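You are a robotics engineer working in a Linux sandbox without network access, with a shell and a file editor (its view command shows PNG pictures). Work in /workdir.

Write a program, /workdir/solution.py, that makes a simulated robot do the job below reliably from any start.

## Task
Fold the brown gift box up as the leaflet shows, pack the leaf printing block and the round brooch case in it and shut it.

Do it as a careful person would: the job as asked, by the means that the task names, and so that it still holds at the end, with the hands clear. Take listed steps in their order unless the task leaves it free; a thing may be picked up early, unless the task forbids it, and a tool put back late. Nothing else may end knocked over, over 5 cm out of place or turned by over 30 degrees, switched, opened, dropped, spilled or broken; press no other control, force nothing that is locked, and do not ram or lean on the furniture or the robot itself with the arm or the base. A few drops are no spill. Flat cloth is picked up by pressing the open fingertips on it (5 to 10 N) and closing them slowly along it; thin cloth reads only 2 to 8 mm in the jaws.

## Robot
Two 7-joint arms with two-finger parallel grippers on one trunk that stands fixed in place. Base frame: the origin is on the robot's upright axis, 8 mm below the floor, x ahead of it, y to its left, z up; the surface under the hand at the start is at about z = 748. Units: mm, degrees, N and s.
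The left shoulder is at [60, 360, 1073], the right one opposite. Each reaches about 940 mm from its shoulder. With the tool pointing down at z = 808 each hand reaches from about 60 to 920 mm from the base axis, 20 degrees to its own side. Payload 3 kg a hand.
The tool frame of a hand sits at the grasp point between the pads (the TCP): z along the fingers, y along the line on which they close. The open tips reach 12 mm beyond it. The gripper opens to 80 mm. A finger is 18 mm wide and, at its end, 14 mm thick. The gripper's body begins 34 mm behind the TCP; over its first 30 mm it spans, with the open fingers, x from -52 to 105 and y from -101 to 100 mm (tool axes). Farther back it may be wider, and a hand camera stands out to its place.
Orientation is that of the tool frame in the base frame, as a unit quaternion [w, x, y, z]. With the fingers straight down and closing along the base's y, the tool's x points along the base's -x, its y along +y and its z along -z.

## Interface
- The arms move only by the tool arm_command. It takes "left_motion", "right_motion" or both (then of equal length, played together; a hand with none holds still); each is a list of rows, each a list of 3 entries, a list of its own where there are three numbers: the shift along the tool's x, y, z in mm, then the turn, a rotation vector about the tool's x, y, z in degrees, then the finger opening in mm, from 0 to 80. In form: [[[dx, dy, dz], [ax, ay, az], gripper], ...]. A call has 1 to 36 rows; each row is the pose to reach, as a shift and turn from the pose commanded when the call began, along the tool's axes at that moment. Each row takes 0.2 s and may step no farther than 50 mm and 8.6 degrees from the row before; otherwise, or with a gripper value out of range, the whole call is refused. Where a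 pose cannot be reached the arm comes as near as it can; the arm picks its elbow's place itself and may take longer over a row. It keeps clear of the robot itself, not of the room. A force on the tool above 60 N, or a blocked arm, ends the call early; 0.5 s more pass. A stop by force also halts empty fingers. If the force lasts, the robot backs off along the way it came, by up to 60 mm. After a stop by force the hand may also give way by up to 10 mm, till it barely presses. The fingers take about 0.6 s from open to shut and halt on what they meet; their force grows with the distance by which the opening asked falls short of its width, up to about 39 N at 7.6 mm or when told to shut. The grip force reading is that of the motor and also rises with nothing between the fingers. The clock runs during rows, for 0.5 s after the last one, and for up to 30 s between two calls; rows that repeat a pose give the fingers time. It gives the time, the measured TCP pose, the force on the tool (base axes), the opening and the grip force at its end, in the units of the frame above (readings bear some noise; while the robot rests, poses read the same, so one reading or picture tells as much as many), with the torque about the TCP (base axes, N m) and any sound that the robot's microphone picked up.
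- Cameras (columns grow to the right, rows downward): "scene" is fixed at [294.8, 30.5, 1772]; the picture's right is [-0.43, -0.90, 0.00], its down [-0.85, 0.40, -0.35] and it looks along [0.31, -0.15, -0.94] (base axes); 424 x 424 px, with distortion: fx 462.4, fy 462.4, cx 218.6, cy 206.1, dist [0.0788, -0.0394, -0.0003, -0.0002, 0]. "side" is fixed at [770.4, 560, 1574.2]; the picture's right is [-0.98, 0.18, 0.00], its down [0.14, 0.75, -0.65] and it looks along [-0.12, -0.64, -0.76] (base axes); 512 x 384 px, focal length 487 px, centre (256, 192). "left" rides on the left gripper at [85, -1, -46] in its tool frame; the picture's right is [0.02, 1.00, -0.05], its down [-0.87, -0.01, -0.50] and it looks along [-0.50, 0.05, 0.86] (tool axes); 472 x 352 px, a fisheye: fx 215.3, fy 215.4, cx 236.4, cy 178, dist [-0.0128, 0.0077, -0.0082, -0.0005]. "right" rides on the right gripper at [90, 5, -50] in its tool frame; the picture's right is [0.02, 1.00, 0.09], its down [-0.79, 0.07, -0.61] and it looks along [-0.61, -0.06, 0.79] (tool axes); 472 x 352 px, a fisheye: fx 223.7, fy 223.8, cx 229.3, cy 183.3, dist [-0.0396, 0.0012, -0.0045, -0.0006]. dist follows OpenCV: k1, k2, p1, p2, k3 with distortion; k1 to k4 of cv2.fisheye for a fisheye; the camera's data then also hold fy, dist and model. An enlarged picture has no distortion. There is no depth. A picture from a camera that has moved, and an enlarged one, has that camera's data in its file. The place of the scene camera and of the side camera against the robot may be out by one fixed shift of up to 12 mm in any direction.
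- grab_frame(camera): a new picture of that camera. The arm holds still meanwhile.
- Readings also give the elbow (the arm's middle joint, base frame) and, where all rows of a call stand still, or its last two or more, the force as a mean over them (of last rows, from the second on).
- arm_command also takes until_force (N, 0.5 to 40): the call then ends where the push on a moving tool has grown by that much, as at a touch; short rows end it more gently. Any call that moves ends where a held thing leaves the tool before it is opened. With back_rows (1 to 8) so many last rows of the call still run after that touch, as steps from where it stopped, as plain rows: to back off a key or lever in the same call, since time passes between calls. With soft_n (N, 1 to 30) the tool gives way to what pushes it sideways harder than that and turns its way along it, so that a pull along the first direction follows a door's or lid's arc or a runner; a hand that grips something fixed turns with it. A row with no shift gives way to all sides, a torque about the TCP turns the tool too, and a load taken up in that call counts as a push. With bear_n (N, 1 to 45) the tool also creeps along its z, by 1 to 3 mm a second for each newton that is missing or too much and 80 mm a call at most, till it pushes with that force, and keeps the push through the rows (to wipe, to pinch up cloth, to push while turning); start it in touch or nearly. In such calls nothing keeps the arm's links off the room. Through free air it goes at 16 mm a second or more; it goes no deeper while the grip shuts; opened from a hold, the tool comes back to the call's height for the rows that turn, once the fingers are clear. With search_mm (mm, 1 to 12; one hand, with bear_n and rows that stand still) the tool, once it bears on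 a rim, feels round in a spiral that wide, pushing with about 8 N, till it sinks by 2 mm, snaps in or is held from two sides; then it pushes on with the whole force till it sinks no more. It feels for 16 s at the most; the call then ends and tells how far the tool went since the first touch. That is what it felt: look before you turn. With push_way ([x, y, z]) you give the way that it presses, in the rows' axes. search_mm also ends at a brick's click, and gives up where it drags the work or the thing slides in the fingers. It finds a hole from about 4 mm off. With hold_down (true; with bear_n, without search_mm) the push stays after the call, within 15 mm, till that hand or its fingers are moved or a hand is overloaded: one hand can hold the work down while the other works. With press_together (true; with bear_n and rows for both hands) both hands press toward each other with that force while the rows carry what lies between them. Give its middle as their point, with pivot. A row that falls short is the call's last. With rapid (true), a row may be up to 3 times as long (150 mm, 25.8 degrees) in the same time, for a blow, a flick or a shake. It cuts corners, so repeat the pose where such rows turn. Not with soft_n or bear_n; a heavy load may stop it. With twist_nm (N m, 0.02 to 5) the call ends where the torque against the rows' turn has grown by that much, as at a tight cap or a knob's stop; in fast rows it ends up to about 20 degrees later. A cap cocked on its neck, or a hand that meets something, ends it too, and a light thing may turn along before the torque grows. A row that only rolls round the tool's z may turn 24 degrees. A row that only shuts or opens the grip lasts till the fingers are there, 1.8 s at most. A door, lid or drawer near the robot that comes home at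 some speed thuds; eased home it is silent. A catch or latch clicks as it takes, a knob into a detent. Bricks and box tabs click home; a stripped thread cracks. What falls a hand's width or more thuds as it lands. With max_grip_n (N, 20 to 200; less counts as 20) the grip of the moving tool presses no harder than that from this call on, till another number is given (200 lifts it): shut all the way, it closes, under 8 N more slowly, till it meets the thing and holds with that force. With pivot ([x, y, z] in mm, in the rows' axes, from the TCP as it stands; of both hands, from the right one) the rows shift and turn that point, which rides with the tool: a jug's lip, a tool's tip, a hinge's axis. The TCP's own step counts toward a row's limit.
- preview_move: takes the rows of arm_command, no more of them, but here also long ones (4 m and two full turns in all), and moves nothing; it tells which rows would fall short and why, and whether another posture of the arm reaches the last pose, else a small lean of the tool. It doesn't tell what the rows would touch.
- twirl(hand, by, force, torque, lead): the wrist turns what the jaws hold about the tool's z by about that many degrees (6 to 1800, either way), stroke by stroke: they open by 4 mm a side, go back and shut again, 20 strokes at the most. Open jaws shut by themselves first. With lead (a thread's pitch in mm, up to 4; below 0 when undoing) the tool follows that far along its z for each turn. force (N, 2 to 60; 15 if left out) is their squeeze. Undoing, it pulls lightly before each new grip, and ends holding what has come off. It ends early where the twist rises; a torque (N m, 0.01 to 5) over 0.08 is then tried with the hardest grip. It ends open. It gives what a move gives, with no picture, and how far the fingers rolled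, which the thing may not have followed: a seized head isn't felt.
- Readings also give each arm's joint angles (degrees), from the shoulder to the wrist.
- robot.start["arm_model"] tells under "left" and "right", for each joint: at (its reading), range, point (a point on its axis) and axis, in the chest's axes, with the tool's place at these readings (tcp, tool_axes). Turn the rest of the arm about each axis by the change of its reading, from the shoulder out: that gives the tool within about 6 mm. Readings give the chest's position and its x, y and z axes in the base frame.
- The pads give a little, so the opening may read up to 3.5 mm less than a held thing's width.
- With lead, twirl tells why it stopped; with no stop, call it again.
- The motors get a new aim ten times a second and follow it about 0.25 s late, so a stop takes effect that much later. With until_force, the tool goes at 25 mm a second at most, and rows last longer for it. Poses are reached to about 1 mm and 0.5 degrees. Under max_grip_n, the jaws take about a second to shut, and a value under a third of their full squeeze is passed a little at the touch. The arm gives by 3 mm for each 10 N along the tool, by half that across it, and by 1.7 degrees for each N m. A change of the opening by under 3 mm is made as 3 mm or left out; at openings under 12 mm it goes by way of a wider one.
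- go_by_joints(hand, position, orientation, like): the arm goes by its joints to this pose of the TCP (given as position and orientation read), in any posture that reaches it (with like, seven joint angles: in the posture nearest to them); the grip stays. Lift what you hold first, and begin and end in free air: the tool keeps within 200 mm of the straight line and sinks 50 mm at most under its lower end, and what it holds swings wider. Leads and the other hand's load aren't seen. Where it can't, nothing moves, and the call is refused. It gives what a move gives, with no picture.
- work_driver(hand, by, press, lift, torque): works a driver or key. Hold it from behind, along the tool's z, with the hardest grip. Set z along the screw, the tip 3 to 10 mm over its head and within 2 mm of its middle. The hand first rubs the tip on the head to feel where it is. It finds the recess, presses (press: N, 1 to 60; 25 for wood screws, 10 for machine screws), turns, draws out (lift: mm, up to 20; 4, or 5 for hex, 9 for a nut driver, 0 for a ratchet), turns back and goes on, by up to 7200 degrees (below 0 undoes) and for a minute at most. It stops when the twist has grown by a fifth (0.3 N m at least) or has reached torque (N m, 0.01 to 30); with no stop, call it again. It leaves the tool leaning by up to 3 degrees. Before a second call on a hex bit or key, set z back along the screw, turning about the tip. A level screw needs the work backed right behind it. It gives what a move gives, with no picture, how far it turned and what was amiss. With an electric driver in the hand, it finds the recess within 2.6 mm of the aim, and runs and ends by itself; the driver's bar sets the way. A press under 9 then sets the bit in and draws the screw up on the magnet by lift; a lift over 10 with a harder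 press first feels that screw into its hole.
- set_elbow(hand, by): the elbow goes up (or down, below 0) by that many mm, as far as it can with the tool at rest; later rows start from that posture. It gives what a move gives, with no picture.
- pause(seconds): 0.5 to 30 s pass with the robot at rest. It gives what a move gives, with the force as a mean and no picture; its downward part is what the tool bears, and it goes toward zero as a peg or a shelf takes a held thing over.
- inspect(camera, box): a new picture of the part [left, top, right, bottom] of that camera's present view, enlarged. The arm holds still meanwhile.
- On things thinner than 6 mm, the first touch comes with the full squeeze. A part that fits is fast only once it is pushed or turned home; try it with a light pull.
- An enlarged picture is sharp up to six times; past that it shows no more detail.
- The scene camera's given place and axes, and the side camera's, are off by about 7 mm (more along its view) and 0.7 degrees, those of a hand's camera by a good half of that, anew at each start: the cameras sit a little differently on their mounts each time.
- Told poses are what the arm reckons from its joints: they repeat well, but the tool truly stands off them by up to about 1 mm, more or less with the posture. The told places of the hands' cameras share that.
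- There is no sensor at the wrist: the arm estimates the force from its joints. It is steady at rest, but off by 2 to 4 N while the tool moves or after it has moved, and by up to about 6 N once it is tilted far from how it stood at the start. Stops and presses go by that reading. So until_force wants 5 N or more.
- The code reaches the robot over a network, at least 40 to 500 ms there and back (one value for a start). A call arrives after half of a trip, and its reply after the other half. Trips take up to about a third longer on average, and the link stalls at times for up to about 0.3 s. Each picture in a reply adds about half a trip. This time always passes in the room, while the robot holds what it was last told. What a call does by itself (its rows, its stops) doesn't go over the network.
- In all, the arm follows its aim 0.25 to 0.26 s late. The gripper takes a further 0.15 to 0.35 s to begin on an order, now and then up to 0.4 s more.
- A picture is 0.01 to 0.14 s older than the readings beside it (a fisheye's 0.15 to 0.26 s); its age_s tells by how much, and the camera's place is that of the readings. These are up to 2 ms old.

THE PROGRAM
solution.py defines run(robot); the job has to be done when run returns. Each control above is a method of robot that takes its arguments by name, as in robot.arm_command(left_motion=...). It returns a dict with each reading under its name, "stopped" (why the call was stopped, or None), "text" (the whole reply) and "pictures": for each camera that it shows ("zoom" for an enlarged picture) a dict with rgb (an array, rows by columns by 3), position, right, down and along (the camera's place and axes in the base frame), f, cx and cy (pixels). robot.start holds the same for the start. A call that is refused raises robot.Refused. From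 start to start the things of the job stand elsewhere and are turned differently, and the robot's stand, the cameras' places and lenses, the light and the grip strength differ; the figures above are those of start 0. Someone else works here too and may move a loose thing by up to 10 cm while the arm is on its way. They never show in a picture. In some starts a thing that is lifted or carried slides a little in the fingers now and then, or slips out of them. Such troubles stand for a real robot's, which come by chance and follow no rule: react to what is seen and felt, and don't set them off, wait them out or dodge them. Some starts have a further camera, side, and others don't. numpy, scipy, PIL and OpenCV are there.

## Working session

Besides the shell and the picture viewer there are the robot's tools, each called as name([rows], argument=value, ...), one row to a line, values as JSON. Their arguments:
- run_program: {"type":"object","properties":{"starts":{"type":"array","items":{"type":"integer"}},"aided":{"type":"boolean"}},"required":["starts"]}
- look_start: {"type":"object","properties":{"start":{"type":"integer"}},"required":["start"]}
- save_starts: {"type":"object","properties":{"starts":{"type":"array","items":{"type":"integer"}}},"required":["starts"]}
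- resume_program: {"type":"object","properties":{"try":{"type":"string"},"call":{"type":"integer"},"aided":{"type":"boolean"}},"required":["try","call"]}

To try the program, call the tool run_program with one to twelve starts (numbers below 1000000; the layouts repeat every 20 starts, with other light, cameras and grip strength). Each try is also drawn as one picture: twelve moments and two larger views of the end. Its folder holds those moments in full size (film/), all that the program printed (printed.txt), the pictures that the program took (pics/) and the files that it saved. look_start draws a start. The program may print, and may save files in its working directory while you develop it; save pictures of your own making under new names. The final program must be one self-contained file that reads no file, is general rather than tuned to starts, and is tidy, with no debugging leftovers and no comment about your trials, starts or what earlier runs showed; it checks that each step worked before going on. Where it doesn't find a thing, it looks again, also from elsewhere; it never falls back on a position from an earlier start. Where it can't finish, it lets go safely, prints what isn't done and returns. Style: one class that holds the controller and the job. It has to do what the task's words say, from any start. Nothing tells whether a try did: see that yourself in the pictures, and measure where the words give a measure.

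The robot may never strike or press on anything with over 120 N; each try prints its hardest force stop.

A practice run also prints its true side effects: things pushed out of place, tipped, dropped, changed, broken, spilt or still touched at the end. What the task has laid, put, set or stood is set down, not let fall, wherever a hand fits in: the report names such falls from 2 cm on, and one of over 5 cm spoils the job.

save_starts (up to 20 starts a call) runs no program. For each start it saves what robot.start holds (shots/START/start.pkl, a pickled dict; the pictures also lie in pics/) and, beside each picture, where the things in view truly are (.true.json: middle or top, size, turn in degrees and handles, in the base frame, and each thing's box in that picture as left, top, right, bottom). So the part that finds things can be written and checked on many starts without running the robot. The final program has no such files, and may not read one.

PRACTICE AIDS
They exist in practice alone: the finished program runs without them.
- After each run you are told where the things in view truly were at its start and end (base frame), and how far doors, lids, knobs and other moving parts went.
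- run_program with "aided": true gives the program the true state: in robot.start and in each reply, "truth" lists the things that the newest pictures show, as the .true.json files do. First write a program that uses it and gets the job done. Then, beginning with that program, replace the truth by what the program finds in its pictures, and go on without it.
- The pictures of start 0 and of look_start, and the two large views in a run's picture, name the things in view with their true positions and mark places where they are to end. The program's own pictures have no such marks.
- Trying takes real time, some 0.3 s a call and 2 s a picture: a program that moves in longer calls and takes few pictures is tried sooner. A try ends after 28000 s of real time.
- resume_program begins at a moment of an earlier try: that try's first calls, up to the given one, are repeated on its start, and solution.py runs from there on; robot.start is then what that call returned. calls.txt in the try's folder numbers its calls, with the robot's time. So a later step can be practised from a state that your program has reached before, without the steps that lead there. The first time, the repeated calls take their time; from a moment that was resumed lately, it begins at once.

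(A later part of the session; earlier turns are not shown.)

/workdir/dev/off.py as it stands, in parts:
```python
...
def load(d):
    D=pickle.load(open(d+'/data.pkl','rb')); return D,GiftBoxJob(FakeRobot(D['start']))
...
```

```bash
cd /workdir && cat dev/src/e_fold.py dev/src/f_pack.py; cat dev/dbg.py dev/m2.py dev/mk2.sh dev/lg.sh
```

```text
    # ---------------------------------------------------------------- folding

    def hold(self, hand, y, opening=80, lean=15, height=110):
        """Pin the card to the table at y with two fingertips, the wrist leaning to the hand's own side."""
        own = HANDS[hand]

        def at(z):
            return self.key((0, y, z), tool(-90 * own, 0, lean * own), opening, (9, 0, TIP))

        self.travel(hand, at(8), height)
        self.move(hand, [at(-8)], 4)

    def hold_wall(self, lean):
        """Pin the tray down by the top of its front wall."""
        def at(z):
            return self.key((0, 83, z), tool(-90, 0, lean), 50, (1, 0, TIP))

        self.travel('left', at(57))
        self.move('left', [at(41)], 4)

    def lift_wall(self, name, y, lean, effort):
        """Get a side or a wing off the table: push on its cut edge with a finger pad and lead it up."""
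        side = name[1]
        crease, width = WALLS[name[0]]
        turn = tool(90, 2.5 * side, -lean)

        def at(angle, push, dz=0.):
            x, z = crease + (width - push) * cos(angle) + .9 * sin(angle), 1.5 + (width - push) * sin(angle) - .9 * cos(angle)
            return self.key((side * x, y, z + dz), turn, 80, (9, -40 * side, TIP))

        push, sink = 5 + effort, -1 - effort / 2
        self.travel('right', at(0, -7, 4))
        self.move('right', [at(0, -7, sink), at(0, push, sink)], 2.5)
        self.move('right', [at(angle, push + angle / 55) for angle in range(4, 57, 4)])
        self.move('right', [at(50, -8), at(40, -15)], 8)

    @staticmethod
    def on_panel(width, angle, inset=10., gap=0.):
        """(outward, up) from a crease to where a fingertip bears on the outside of a panel that stands at that angle."""
        if angle > 90:
            return (width - inset) * cos(angle) + 1.5 * sin(angle), 1.5 + (width - inset) * sin(angle) - 1.5 * cos(angle)
        return (width * cos(angle) + 1.5 * sin(angle) + gap - 2 * min(1, (90 - angle) / 30),
                max(6.5, 1.5 + width * sin(angle) - 1.5 * cos(angle) - inset))

    def overfold(self, at, start, top):
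        """Push a panel over to the angle top and keep it there while its crease takes the set."""
        self.travel('right', at(start, 12))
        self.move('right', [at(angle) for angle in np.linspace(start, top, 18)])
        self.wait(SET_TIME)
        self.move('right', [at(angle) for angle in np.linspace(top, .45 * top, 7)])

    def fold_wall(self, name, y, lean, top):
        side = name[1]
        crease, width = WALLS[name[0]]

        def at(angle, gap=0.):
            out, z = self.on_panel(width, angle, gap=gap)
            return self.key((side * (crease + out), y, z), tool(90, 0, -lean), 40, (9, -20 * side, TIP))

        self.overfold(at, self.folds[name], top)
        self.folds[name] = top * self.kept

    def lift_walls(self, kind, y, lean, eye):
        names = [(kind, 1), (kind, -1)]
        for effort in range(5):
            flat = [name for name in names if self.folds.get(name, 0) < 14]
            if not flat:
                return
            for name in flat:
                self.lift_wall(name, y, lean, effort)
                self.folds[name] = 15
            self.locate('right', eye, names)
        raise RuntimeError(f'a {kind} does not come off the table')

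    def set_walls(self, kind, y, lean, eye, wanted):
        """Overfold both sides or both wings till they rest at about the wanted angle."""
        names = [(kind, 1), (kind, -1)]
        for name in names:
            for _ in range(3):
                top = min(wanted / self.kept, 162)
                self.fold_wall(name, y, lean, top)
                self.locate('right', eye, names)
                if self.folds[name] > .4 * top:
                    self.kept = self.folds[name] / top
                if self.folds[name] > wanted - 4:
                    break
            if self.folds[name] < wanted - 15:
                raise RuntimeError(f'a {kind} does not stay up')

    def fold_sides(self):
        self.hold('left', 65)
        self.locate('right', -210)
        self.lift_walls('side', -45, 15, -210)
        self.hold('left', 168)
        self.set_walls('side', 0, 15, -210, 86)

    def turn_ear(self, hand, side):
        """Take an ear between the fingers and roll the hand about the ear's crease."""
        end = HANDS[hand]
        sense, crease, top = side * end, vec(side * 77.5, end * 78.3, 31), min(88 / self.kept, 156)
        middle = self.easy_roll(hand, placed(self.box, crease)) - self.box[3]
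        roll = min((-270, -90, 90, 270), key=lambda r: abs(r + sense * 90 - middle))

        def at(angle, opening, out=0.):
            place = crease + rot(Z, sense * angle) @ vec(0, end * 41, 0) + side * out * X
            return self.key(place, tool(roll + sense * max(angle + 5, 25)), opening)

        start = self.folds.get(('ear', side, end), 0)
        out = 1 + 30 * cos(self.folds['side', side])
        self.travel(hand, at(start, 36, out))
        self.move(hand, [at(start, 13, out)] * 3 + [at(start, 13)])
        self.move(hand, [at(angle, 5) for angle in np.linspace(start + 5, top, 20)], swing=8.5)
        self.wait(6)
        self.move(hand, [at(angle, 5) for angle in np.linspace(top, 85, 9)] + [at(85, 30)] * 2, swing=8.5)
        self.folds['ear', side, end] = 86

    def fold_ears(self):
        for hand in ('right', 'left'):
            ears = [('ear', side, HANDS[hand]) for side in (1, -1)]
            for attempt in range(4):
                open_ears = [ear for ear in ears if self.folds.get(ear, 0) < 50]
                if not open_ears:
                    break
                if attempt == 3:
                    raise RuntimeError('an ear does not stay in')
                for ear in open_ears:
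                    self.turn_ear(hand, ear[1])
                self.locate(hand, 210 * HANDS[hand], [('side', 1), ('side', -1)] + ears)
            if hand == 'right':
                self.hold('right', -170)

    def lift_end(self, hand, crease, edge, push):
        """Get the panel at the hand's end of the blank off the table, with the flat of the shut fingers."""
        end, width = HANDS[hand], abs(edge - crease)

        def at(angle, push, dz=0.):
            y, z = (width - push) * cos(angle) + .9 * sin(angle), 1.5 + (width - push) * sin(angle) - .9 * cos(angle)
            return self.key((0, crease + end * y, z + dz), tool(), 0, (0, -14 * end, TIP))

        self.travel(hand, at(0, -7, 4))
        self.move(hand, [at(0, -7, -1.5), at(0, push, -1.5)], 2.5)
        self.move(hand, [at(angle, push + angle / 55) for angle in range(4, 61, 4)])

    def fold_front(self, hand='left'):
        """Raise the front wall, roll its top and the inner wall over the ears and press the tabs home."""
        def way(angle):
            return vec(0, cos(angle), sin(angle))

        def on_inner(wall, inner, along):
            return vec(0, 81.5, 1.5) + 49 * way(wall) + 7 * way((wall + inner) / 2) + along * way(inner) + 1.5 * way(inner - 90)

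        def knuckle(place, lean, opening):
            return self.key(place, tool(0, 0, lean), opening, (0, -opening / 2 - 14, TIP))

        def outer_pad(y, z, lean, opening):
            return self.key((0, y, z), tool(0, 0, lean), opening, (0, max(opening, 10) / 2, TIP))

        def inner_pad(y, z, lean, opening=17):
            return self.key((0, y, z), tool(0, 0, lean), opening, (0, -opening / 2, TIP))

        self.hold('right', -108)
        self.locate(hand, 230)
        self.lift_end(hand, 134, 186, 6)
        self.move(hand, [knuckle(on_inner(0, 60, 46.5) + (0, 12, -4), 2.5, 0), knuckle((0, 192, 25), 5, 0),
                         knuckle((0, 192, 10), 15, 0)], 8)
        pushes = []
        for wall, inner, along, lean, opening in ((5, 35, 0, 20, 0), (14, 55, 0, 25, 0), (25, 80, 38, 30, 10), (34, 100, 40, 33, 25),
                                                  (43, 122, 42, 35, 40), (50, 138, 44, 37, 48), (56, 150, 48, 37, 48)):
            place = on_inner(wall, inner, along) if along else on_inner(wall, inner, 46.5) - 10 * way(90 - lean)
            pushes.append(knuckle(place, lean, opening))
        self.move(hand, pushes, 6)
        self.move(hand, [outer_pad(*k) for k in ((98, 40, 33, 47), (83, 40, 22, 47), (83, 40, 10, 42))], 5, 3)
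        self.move(hand, [outer_pad(*k) for k in ((83, 34, 0, 30), (83, 16, 0, 28))], 5, 3)
        self.clicks = 0
        for opening in (18, 12, 8):
            self.move(hand, [outer_pad(83, 16, 0, opening)] * 3, 2)
        self.move(hand, [inner_pad(71, 18, 0)] * 3 + [inner_pad(73, 11, 0)], 4)
        for y, z, lean in ((75, 4, -2), (76, -1, -4), (77, -5, -6), (78, -8, -8), (78, -10, -10)):
            self.move(hand, [inner_pad(y, z, lean)], 2)
        self.wait(5)
        self.move(hand, [inner_pad(73, 10, 0)], 4)
        if self.clicks < 2:
            raise RuntimeError('the tabs do not click')
        self.move(hand, [inner_pad(63, 10, 0, 30)] * 3, 4)
        self.folds.update({name: 90 for name in ('front', 'top', 'inner', ('side', 1), ('side', -1), ('ear', 1, 1), ('ear', -1, 1))})
        self.park('right')

    def carry_tray(self, hand='left'):
        """Pull the tray by its front wall to where both hands reach the lid."""
        goal = self.choose_spot([(0, 130), (120, 120), (140, 0), (185, -215), (185, -290), (110, -400), (110, -520), (0, -520)],
                                [(125, -255)], (0, -145))
        self.move(hand, [self.key((0, 78, 25), tool(), 30)])
        self.grip(hand, 6)
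        self.box = goal
        self.move(hand, [self.key((0, 78, 26), tool(), 6)], 15, 4)
        self.grip(hand, 40)
        self.locate('right', -340)

    def raise_back(self, hand='right'):
        """Pull the back wall upright by the lid's flap, then lay the lid down again to fold its wings."""
        def way(angle):
            return vec(0, -cos(angle), sin(angle))

        crease = vec(0, -283.7, 1.5)

        def under_flap(angle, push):
            place = crease + 40 * way(angle) + 1.5 * way(angle - 90) + push * Y - 10 * way(90 - .45 * angle)
            return self.key(place, tool(0, 0, -.45 * angle), 36, (0, -18, TIP))

        def pulled(wall):
            flap = 62 + wall * 28 / 90
            return self.key(vec(0, -81.5, 1.5) + (202.2 + wall / 60) * way(wall) + 22 * way(flap), tool(0, 0, flap - 90), 0)

        self.hold('left', -145, 70, 10)
        self.locate(hand, -380)
        for effort in range(5):
            self.lift_end(hand, -283.7, -324.2, 4 + effort)
            self.move(hand, [self.shifted(hand, (0, -10, 12))], 8)
            self.folds['flap'] = 15
            self.locate(hand, -380, ['flap'])
            if self.folds['flap'] > 14:
                break
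        else:
            raise RuntimeError('the flap does not come off the table')
        self.travel(hand, self.key((0, -335, 40), tool(0, 0, -10), 36, (0, -18, TIP)))
        self.move(hand, [under_flap(25, -8)], 8)
        self.move(hand, [under_flap(angle, 2) for angle in range(25, 63, 4)])
        self.move(hand, [self.key(crease + 22 * way(62) + 1.5 * way(-28), tool(0, 0, -28), opening, (0, -opening / 2, TIP))
                         for opening in (36, 28, 20, 12, 3)], 4)
        self.grip(hand, 0)
        self.hold_wall(25)
        self.move(hand, [pulled(wall) for wall in np.linspace(3, 90, 25)])
        self.move(hand, [pulled(wall) for wall in np.linspace(87, -.5, 25)])
        self.move('left', [self.key(vec(0, -81.5, 0) + rot(X, angle) @ vec(0, 166, 52), tool(-90, 0, 25), 80, (1, 0, TIP))
                           for angle in range(0, 34, 2)])
        self.hold('left', -145, 70, 10, 170)
        self.grip(hand, 70)
        self.folds['flap'] = 50
        self.locate(hand, -380, ['flap'])

    def fold_wings(self):
        self.lift_walls('wing', -252, 19, -380)
        self.set_walls('wing', -252, 19, -380, 92)

    def fold_flap(self):
        """Fold the flap only so far that it will still spring against the front wall and keep the lid shut."""
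        def at(angle, gap=0.):
            out, z = self.on_panel(40.5, angle, gap=gap)
            return self.key((0, -283.7 - out, z), tool(90, 0, -15), 30, (-9, 0, TIP))

        self.overfold(at, self.folds['flap'] - 15, 62 / self.kept)
        self.folds['flap'] = 62
        self.locate('right', -380, ['flap'])

    def stand_lid(self, hand='right'):
        """Push the back wall up again and crease the lid's hinge, so that the lid stands open off the table."""
        def way(angle):
            return vec(0, -cos(angle), sin(angle))

        def at_end(angle, radius, depth, lean):
            return self.key(vec(0, -81.5, 1.5) + radius * way(angle), tool(90, 0, -lean), 60, (-9, 0, TIP - depth))

        def on_lid(wall, lid, along, lean):
            place = vec(0, -81.5, 1.5) + 49 * way(wall) + along * way(lid) + 1.5 * way(lid - 90)
            return self.key(place, tool(90, 0, -lean), 60, (-9, 0, TIP))

        self.hold_wall(30)
        self.travel(hand, at_end(2, 222, 0, 18))
        self.move(hand, [at_end(*k) for k in ((2, 202, 0, 18), (10, 201, 10, 29), (20, 200, 17, 42), (32, 200, 25, 56))], 4, 3)
        way_up = [on_lid(*k) for k in ((40, 45, 130, 58), (52, 72, 125, 58), (54, 74, 45, 56), (72, 95, 47, 48))]
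        self.move(hand, way_up + [on_lid(90, 115, 50, 40), on_lid(90, 125, 50, 34)], 6, 4)
        self.wait(SET_TIME)
        self.move(hand, way_up[::-1] + [on_lid(35, 35, 200, 50)], 10, 4)
        self.folds.update(back=45, lid=16)

    def shut_lid(self):
        """Roll the lid down with the right hand, one finger backing the wall, while the left tucks the flap in."""
        def behind(y, z, lean):
            return self.key((0, y, z), tool(0, 0, -lean), 80, (0, -40, TIP))

        def in_front(y, z):
            return self.key((0, y, z), tool(-90, 0, 40), 50, (-9, 0, TIP))

        self.hold_wall(40)
        self.travel('right', behind(-390, 15, 20))
        self.move('right', [behind(*k) for k in ((-325, 15, 20), (-261, 15, 37), (-184, 15, 54), (-120, 28, 58), (-83, 41, 58))], 8, 4)
        self.move('right', [behind(-83, 41, 28)], 4, 2)
        self.move('left', [in_front(105, 66), in_front(105, 82)], 8)
        self.move('left', [in_front(85, 82), in_front(64, 78)], 3)
        steps = np.r_[np.linspace((64, 78, 28), (67, 67, 22), 6)[1:], np.linspace((67, 67, 22), (71, 67, 14), 6)]
        self.play({'left': [in_front(y, z) for y, z, _ in steps], 'right': [behind(-83, 41, lean) for _, _, lean in steps]})
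        self.move('left', [in_front(100, 70)], 6)
        self.move('right', [behind(-83, 41, 7)], 4, 1)
        self.wait(10)
        self.move('right', [self.shifted('right', (0, -10, 60))], 10)
        self.folds = {name: 90 for name in PANELS if name[0] != 'tab' and name != 'floor'}

    # ---------------------------------------------------------------- packing

    def look_for(self, name, hand='left'):
        """Find one of the goods and look at it from straight above: its middle and heading in the box frame."""
        def local(point):
            return (point - self.box[:3]) @ rot(Z, self.box[3])

        for place in ((0, 260, 400), (130, 260, 400), (-80, 150, 330), (60, 60, 380)):
            self.travel(hand, self.lookout(hand, place), 130)
            found = self.find_goods(self.photograph(hand))
            for _ in range(3):
                if name not in found:
                    break
                middle = found[name][0]
                self.travel(hand, self.lookout(hand, local(middle) + (-20, 0, 200), lean=10), 130)
                found = self.find_goods(self.photograph(hand))
                if name in found and np.linalg.norm(found[name][0] - middle) < 25:
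                    return local(found[name][0]), found[name][1] - self.box[3]
        raise RuntimeError(f'the {name} is not to be found')

    def pack(self, name, place, hand='left'):
        middle, roll = self.look_for(name)
        roll = wrap(2 * roll + 90) / 2 - 45 if name == 'block' else -90
        self.travel(hand, self.key(middle + 40 * Z, tool(roll), 70))
        self.touch(hand, self.key(middle - 5 * Z, tool(roll), 70))
        support = self.spot(hand)[2]
        self.move(hand, [self.key(middle + (support + 5) * Z, tool(roll), 70)])
        self.grip(hand, 0)
        width = self.reading[hand + '_width']
        turn = tool(0 if name == 'block' else -90)
        self.travel(hand, self.key((*place, 20), turn, 0), 78)
        self.touch(hand, self.key((*place, 0), turn, 0))
        self.grip(hand, width + 9)
        self.move(hand, [self.shifted(hand, 70 * Z)], 15)


import pickle, traceback, glob
np.set_printoptions(precision=1, suppress=True, linewidth=200)
AB={'left side':'Ls','right side':'Rs','left front ear':'Lfe','right front ear':'Rfe','left back ear':'Lbe','right back ear':'Rbe','front wall':'fw','wall top':'wt','inner wall':'iw','back wall':'bw','lid':'lid','left lid wing':'Lw','right lid wing':'Rw','lid flap':'fl'}
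def truebox(T):
    if 'brown gift box' not in T: return np.full(4,np.nan)
    b=T['brown gift box']; P=[b['centre'][:2]];Q=[(0,0)]
    for k,q in (('front wall',(0,81.5)),('back wall',(0,-81.5)),('left side',(76.5,0)),('right side',(-76.5,0))):
        if k in T: P.append(T[k]['pivot'][:2]);Q.append(q)
    if all(abs(T[k]['now'])<3 for k in ('lid','back wall') if k in T):
        for k,q in (('lid',(0,-130.5)),('lid flap',(0,-283.7))):
            if k in T: P.append(T[k]['pivot'][:2]);Q.append(q)
    if len(P)<3: return vec(*b['centre'][:2],b['foot_top_z'][0],wrap(b['yaw']-180))
    P=np.array(P)@(1,1j);Q=np.array(Q)@(1,1j); r=((P-P.mean())*(Q-Q.mean()).conj()).sum(); r/=abs(r); o=P.mean()-r*Q.mean()
    return vec(o.real,o.imag,b['foot_top_z'][0],np.degrees(np.angle(r)))
class Spy:
    def __init__(s,robot): s.r=robot; s.start=robot.start; s.n=0; s.T={}; s.note(robot.start); s.job=None; s.states={}
    def note(s,r):
        if r.get('truth'): s.T={t['name'].replace('brown gift box ',''):t for t in r['truth']}
        return r
    def __getattr__(s,k):
        def f(**kw):
            if s.job: s.states[s.n]=s.job.state()
            s.n+=1; return s.note(getattr(s.r,k)(**kw))
        return f
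class Dbg(GiftBoxJob):
    SKIP=('robot','reading','lens','D','last','logf','clearance')
    def __init__(s,robot,resume=None):
        s.logf=open('log.txt','w'); s.last={}
        spy=Spy(robot)
        if resume:
            D=pickle.load(open(glob.glob(f'/workdir/runs/{resume[0]}/data.pkl')[0],'rb')); spy.start=D['start']
        super().__init__(spy); s.D={'start':spy.start,'views':[]}
        if resume:
            s.__dict__.update(pickle.loads(D['states'][resume[1]])); s.clearance=D['clearance']; spy.n=resume[1]; spy.states=D['states']; s.wait(.5)
        spy.job=s
    def state(s): return pickle.dumps({k:v for k,v in s.__dict__.items() if k not in s.SKIP})
    def short(s):
        out=[]; T=s.robot.T
        for k,a in AB.items():
            if k in T and abs(T[k]['now']-s.last.get(k,0))>=1: out.append(f"{a}={T[k]['now']:.0f}"); s.last[k]=T[k]['now']
        if 'brown gift box' in T:
            e=s.box-truebox(T)
            if np.abs(e-s.last.get('e',99)).max()>1: out.append(f'err{e}'); s.last['e']=e
            if T['brown gift box']['tilt']!=s.last.get('t',0): s.last['t']=T['brown gift box']['tilt']; out.append(f"tilt{s.last['t']}")
        return ' '.join(out)
    def log(s,*a): print(s.robot.n,f"{s.reading['time_s']:.0f}s",*a,s.short(),file=s.logf,flush=True)
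    def where(s):
        return '/'.join(f.name for f in traceback.extract_stack() if hasattr(GiftBoxJob,f.name) and f.name not in ('take','play','move','run','fit','__init__'))
    def take(s,r):
        super().take(r); w=s.where()
        if 'photograph' in w: return
        ex=' | '.join(l for l in r['text'].split('\n') if not l.startswith(('left_','right_','chest','time_s','left joints','right joints')) and 'as much as was asked' not in l)
        h=s.last.get('h',[])
        s.log(w,*[f"{k[0]}{s.spot(k)} F{s.force(k).round()} w{r[k+'_width']}" for k in h],ex[:150])
    def play(s,paths,*a,**k):
        s.last['h']=list(paths); return super().play(paths,*a,**k)
    def develop(s,h,p):
        s.D['views'].append(dict(n=s.robot.n,tag=s.where(),hand=h,pic=p,T=s.robot.T,state=s.state())); return super().develop(h,p)
    def fit(s,views,creases=(),*a,**k):
        q=super().fit(views,creases,*a,**k)
        s.log('  FIT',s.where(),s.box,'err',s.box-truebox(s.robot.T),f"all={q['all']:.2f}",{c:round(s.folds[c]) for c in creases},{c:round(float(v),1) for c,v in q.items() if v<.5}); return q
    def dump(s):
        s.robot.states[s.robot.n]=s.state(); s.D['states']=s.robot.states; s.D['clearance']=getattr(s,'clearance',None); pickle.dump(s.D,open('data.pkl','wb'))
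def run(robot):
    j=Dbg(robot,RESUME)
    try: main(j)
    except Exception as e:
        print('EXC',j.robot.n,repr(e)[:200]); j.log(traceback.format_exc())
    finally: j.dump()
RESUME=None
def main(j):
    j.survey(); j.slide_blank(); j.calibrate_cameras()
    j.fold_sides(); j.fold_ears(); j.fold_front(); j.carry_tray(); j.raise_back(); j.fold_wings(); j.fold_flap(); j.stand_lid()
    j.pack('block',(0,-25)); j.pack('case',(0,33)); j.shut_lid()
    j.park('left'); j.park('right'); j.wait(10)
    j.travel('right',j.lookout('right',(-150,0,250),0,-10)); j.fit([j.photograph('right')],['lid'])
#!/bin/sh
cd /workdir; cat dev/src/*.py dev/dbg.py dev/$1.py > solution.py; python3 -m py_compile solution.py
#!/bin/sh
# lg.sh RUNDIRPREFIX from to
awk -v a=${2:-0} -v b=${3:-9999} '$1>=a && $1<=b' /workdir/runs/$1*/log.txt | grep -v '^  ' | grep -v 'travel [lr]\[[^=]*w[0-9.]*  *$' | sed 's/  */ /g; s/\[ /[/g; s/\. / /g; s/\.\]/]/g; s/ \]/]/g; s/^\([0-9]*\) [0-9]*s [a-z_]*\//\1 /' | cut -c1-200
```

View /workdir/start0/pics/000_scene.png

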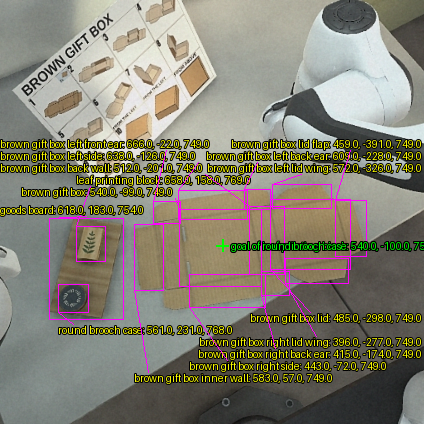

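```bash
cd /workdir && cat dev/off.py dev/t2.py dev/m4.py; ls runs | tail -30; nproc; free -g
```

```text
import pickle,glob,time,warnings,sys,numpy as np,cv2
exec(''.join(open(f).read() for f in sorted(glob.glob('/workdir/dev/src/*.py'))))
exec(open('/workdir/dev/dbg.py').read())
np.set_printoptions(precision=2,suppress=True,linewidth=200)
class FakeRobot:
    def __init__(s,start): s.start=start
def load(d):
    D=pickle.load(open(d+'/data.pkl','rb')); return D,GiftBoxJob(FakeRobot(D['start']))
def restore(j,st): j.__dict__.update(pickle.loads(st))
def runs(*pats): return [d for p in pats for d in sorted(glob.glob(f'/workdir/runs/{p}*')) if glob.glob(d+'/data.pkl')]
def tile(ims,n,name='/workdir/v/m.png'):
    ims=list(ims)+[ims[0]*0]*(-len(ims)%n); cv2.imwrite(name,np.vstack([np.hstack(ims[i:i+n]) for i in range(0,len(ims),n)]))
exec(open('/workdir/dev/off.py').read())
warnings.simplefilter('ignore')
TRAY=([(0,290),(40,290),(120,230),(185,190),(185,-190),(130,-300),(0,-335)],[(138,-45)],(0,65))
LID=([(0,130),(120,120),(140,0),(185,-215),(185,-290),(110,-400),(110,-520),(0,-520)],[(125,-255)],(0,-145))
def draw(j,vs,extra=()):
    G=j.table_grid(3); im=np.nanmean([j.sample(v,'colour',G) for v in vs],axis=0); im=np.nan_to_num(im)[:,:,::-1].clip(0,255).astype('u1').copy()
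    im[np.abs(j.room(G))<3.5]=(0,0,255); im[np.abs(j.inset(G))<2]=(0,255,0)
    for pose,col,z in extra:
        cv2.polylines(im,[np.round((placed(pose,shape({})['floor'][0])-G[0,0])[:,1::-1]/3).astype('i4')],True,col)
        cv2.polylines(im,[np.round((placed(pose,[(s*x,y,0) for x,y in z[0]])-G[0,0])[:,1::-1]/3).astype('i4') for s in (1,-1)],False,col)
    return im[30:300,30:470]
ims=[]
for d in runs(*sys.argv[1:]):
    D,j=load(d); vs=[j.develop(w['hand'],w['pic']) for w in D['views'][:4]]
    j.search_box(vs[1]); j.fit(vs,reaches=(16,8,4),height_known=False,calibrate=True); j.map_table(vs)
    a=j.choose_spot(*TRAY); b=j.choose_spot(*LID)
    print(d[-8:],a.round()[[0,1,3]],b.round()[[0,1,3]],round(j.inset(a[:3])),[round(float(j.room(placed(p,[(s*x,y,0) for x,y in z[0] for s in (1,-1)])).min())) for p,z in ((a,TRAY),(b,LID))],[round(np.linalg.norm(placed(p,(*z[2],0))[:2]-(60,360))) for p,z in ((a,TRAY),(b,LID))])
    ims.append(draw(j,vs,[(a,(255,0,0),TRAY),(b,(0,128,0),LID)]))
tile(ims,min(4,len(ims)))
def lift1(j,side,y,crease=76.5,width=49.5,press=12):
    def at(angle,g,gap=0.,dz=0.,give=0.):
        out,z=width*cos(angle)+gap,1.5+width*sin(angle)
        tilt=np.degrees(np.arcsin((z-4.5)/(g+14)))
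        p,_,_=j.key((side*(crease+out),y,z+dz),tool(90,-side*tilt),g,(0,-side*g/2,TIP-1.5))
        return p,rot(Z,j.box[3])@tool(90,-side*(tilt+give)),g
    def rep(t): j.log('REP',t,'F',j.force('right').round(),'M',(vec(*j.reading['right_wrist_torque'])@rot(Z,j.box[3]))[1].round(1),'w',j.reading['right_width'],j.reading['right_finger_force'],'B',j.spot('right',(0,-side*j.reading['right_width']/2,TIP))[[0,2]])
    j.travel('right',at(0,80,5,5),60)
    j.move('right',[at(0,80,5,-2),at(0,74,-1,-2)],3); j.move('right',[at(0,74,-1,-press)],3); rep('press')
    j.move('right',[at(0,71,-1,-press)]*3); rep('close')
    for a,g in ((6,68),(14,68),(20,65),(30,62),(38,59),(45,56),(52,53)):
        j.move('right',[at(a,g,-1,-press,1)],3,1.5); rep(a)
    j.move('right',[at(52,80,25,4)],6); rep('rest')
def main(j):
    j.survey(); h='right'
    at=lambda y,z: j.key((0,y,z),tool(90),80)
    j.travel(h,at(0,30),150); j.touch(h,at(0,-25)); j.box[2]+=j.spot(h)[2]-3
    j.move(h,[at(0,-3)],3); j.box[2]+=j.spot(h)[2]-3; b0=truebox(j.robot.T)
    for y in (0,-6,-12,-18,-24):
        j.move(h,[at(y,-3)],3); j.log('REP drag',y,j.spot(h),j.force(h).round(),(truebox(j.robot.T)-b0)[:2])
    j.locate(h,-230,height=330)
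    lift1(j,-1,0)
    j.move(h,[j.shifted(h,80*Z)])
016_start4
017_start4
018_start4
019_start4
020_start4
021_start4
022_start4
023_start4
024_start4
025_start4
026_start4
027_start4
028_start4
029_start4
030_start4
031_start20
031_start21
031_start22
031_start25
032_start26
032_start33
032_start35
033_start26
033_start33
033_start35
034_start35
035_start26
035_start33
035_start35
036_start33
2
               total        used        free      shared  buff/cache   available
Mem:               3           0           3           0           0           3
Swap:              0           0           0
```

```bash
cd /workdir && python3 - <<'E'
import json,glob,pickle,numpy as np
for s in range(20):
    T={}
    for f in glob.glob(f'shots/{s}/pics/*.true.json'):
        d=json.load(open(f))
        for t in (d if isinstance(d,list) else d.get('things',d)): T[t['name']]=t
    if s==0: print(list(T)); print(T['brown gift box']); print([T[k] for k in T if 'board' in k or 'leaflet' in k])
    b=T['brown gift box']; g=[T[k] for k in T if 'board' in k][0]
    print(s,np.round(b['centre'][:2]),round((b['yaw'])%360-180),'board',np.round(g['centre'][:2]),round(g['yaw']),g.get('size'))
E
cat dev/t3.py | head -40; cat dev/t1.py | head -30
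```

```text
['brown gift box', 'leaf printing block', 'brown gift box inside', 'round brooch case', 'brown gift box left lid wing', 'brown gift box left back ear', 'brown gift box lid', 'brown gift box back wall', 'brown gift box lid flap', 'brown gift box left side', 'goods board', 'brown gift box right lid wing', 'brown gift box right back ear', 'brown gift box left front ear', 'brown gift box right side', 'brown gift box inner wall']
{'name': 'brown gift box', 'centre': [540.0, -99.0, 749.0], 'size': [153.0, 163.0, 3.0], 'yaw': 165.0, 'tilt': 0, 'foot_top_z': [748.0, 751.0], 'box': [9, 70, 78, 171]}
[{'name': 'goods board', 'centre': [618.0, 183.0, 754.0], 'size': [111.0, 210.0, 12.0], 'yaw': -122.0, 'tilt': 0, 'foot_top_z': [748.0, 760.0], 'box': [111, 88, 207, 213]}]
0 [540. -99.] -15 board [618. 183.] -122 [111.0, 210.0, 12.0]
1 [ 411. -136.] 13 board [495. 176.] -155 [124.0, 217.0, 13.0]
2 [464. -36.] 12 board [455. 244.] -98 [120.0, 197.0, 12.0]
3 [ 390. -199.] 4 board [582. 100.] -154 [129.0, 207.0, 13.0]
4 [ 436. -230.] 8 board [431. 209.] -151 [122.0, 197.0, 12.0]
5 [ 494. -148.] -56 board [599. 183.] -148 [113.0, 206.0, 11.0]
6 [ 711. -271.] -40 board [694. 171.] -145 [111.0, 213.0, 12.0]
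7 [ 420. -101.] 36 board [528. 159.] 139 [120.0, 212.0, 13.0]
8 [ 405. -181.] 11 board [383. 273.] -178 [122.0, 212.0, 12.0]
9 [523. -12.] 14 board [533. 282.] -101 [119.0, 187.0, 11.0]
10 [ 642. -195.] 5 board [635. 168.] 84 [114.0, 216.0, 12.0]
11 [ 377. -214.] 4 board [388. 121.] -88 [128.0, 211.0, 12.0]
12 [ 622. -227.] -48 board [615. 186.] -71 [119.0, 204.0, 12.0]
13 [ 371. -324.] 1 board [370.  67.] 163 [123.0, 216.0, 12.0]
14 [ 566. -186.] -16 board [599. 144.] -6 [121.0, 195.0, 12.0]
15 [494.  13.] 46 board [572. 255.] 30 [113.0, 190.0, 12.0]
exec(open('/workdir/dev/off.py').read())
D,j=load('runs/032_start35'); restore(j,D['states'][max(D['states'])]); print(j.mount_error)
ims=[]
v=D['views'][-1]['pic']; 
for z in D['zoom']:
    print({k:(x if k!='rgb' else x.shape) for k,x in z.items()})
# true camera axes at that time: same as the calibration view with roll 0
ref=[w['pic'] for w in D['views'] if w['hand']=='left' and 'calib' in w['tag']][0]
M=np.array([ref['right'],ref['down'],ref['along']]).T; e=j.mount_error['left']; C=M@rot(e[3:])@M.T
S=3; x,y=np.meshgrid(np.arange(-140,140,1/S),np.arange(-340,200,1/S),indexing='ij'); P=placed(j.box,np.dstack([x,y,x*0+3]))
for z in D['zoom']:
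    d=(P-z['position']-M@e[:3])@(C@np.array([z['right'],z['down'],z['along']]).T)
    ims.append(cv2.remap(z['rgb'],(z['cx']+z['f']*d[...,0]/d[...,2]).astype('f4'),(z['cy']+z['f']*d[...,1]/d[...,2]).astype('f4'),cv2.INTER_CUBIC))
im=np.where((y<-60)[...,None],ims[0],ims[1])[:,:,::-1].copy()
np.save('v/ortho.npy',im)
for c,_ in shape({}).values(): cv2.polylines(im,[np.round((c[:,1::-1]+(340,140))*S*16).astype('i4')],True,(255,0,0),1,cv2.LINE_AA,4)
cv2.imwrite('v/m.png',im)
exec(open('/workdir/dev/off.py').read())
for s in (20,21,22,25):
    D=pickle.load(open(f'runs/031_start{s}/data.pkl','rb')); j=GiftBoxJob(FakeRobot(D['start']))
    for tag,cam,p,rd,T in D['views']:
        if cam=='scene' or tag=='goods': continue
        t=time.time(); v=j.develop(cam,p); j.box[2]=740; j.search_box(v); b0=j.box.copy(); q=j.fit([v],reaches=(16,8,4),height_known=False); tb=truebox(T)
        print(s,tag,cam,b0-tb,j.box-tb,round(q['all'],2),round(time.time()-t,2),j.white[cam],np.nanpercentile(v['warmth'],[20,50,95]))Traceback (most recent call last):
  File "<stdin>", line 8, in <module>
IndexError: list index out of range
```

```bash
cd /workdir && python3 dev/t2.py 033
```

```text
_start26 [634.  60.  18.] [520.   0.  21.] 163 [13, 26] [603, 712]
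_start33 [844. 114.  21.] [ 310. -150.   21.] 93 [-71, 10] [783, 713]
_start35 [ 496. -156.    3.] [484. -18.   0.] 161 [35, 39] [625, 673]
```

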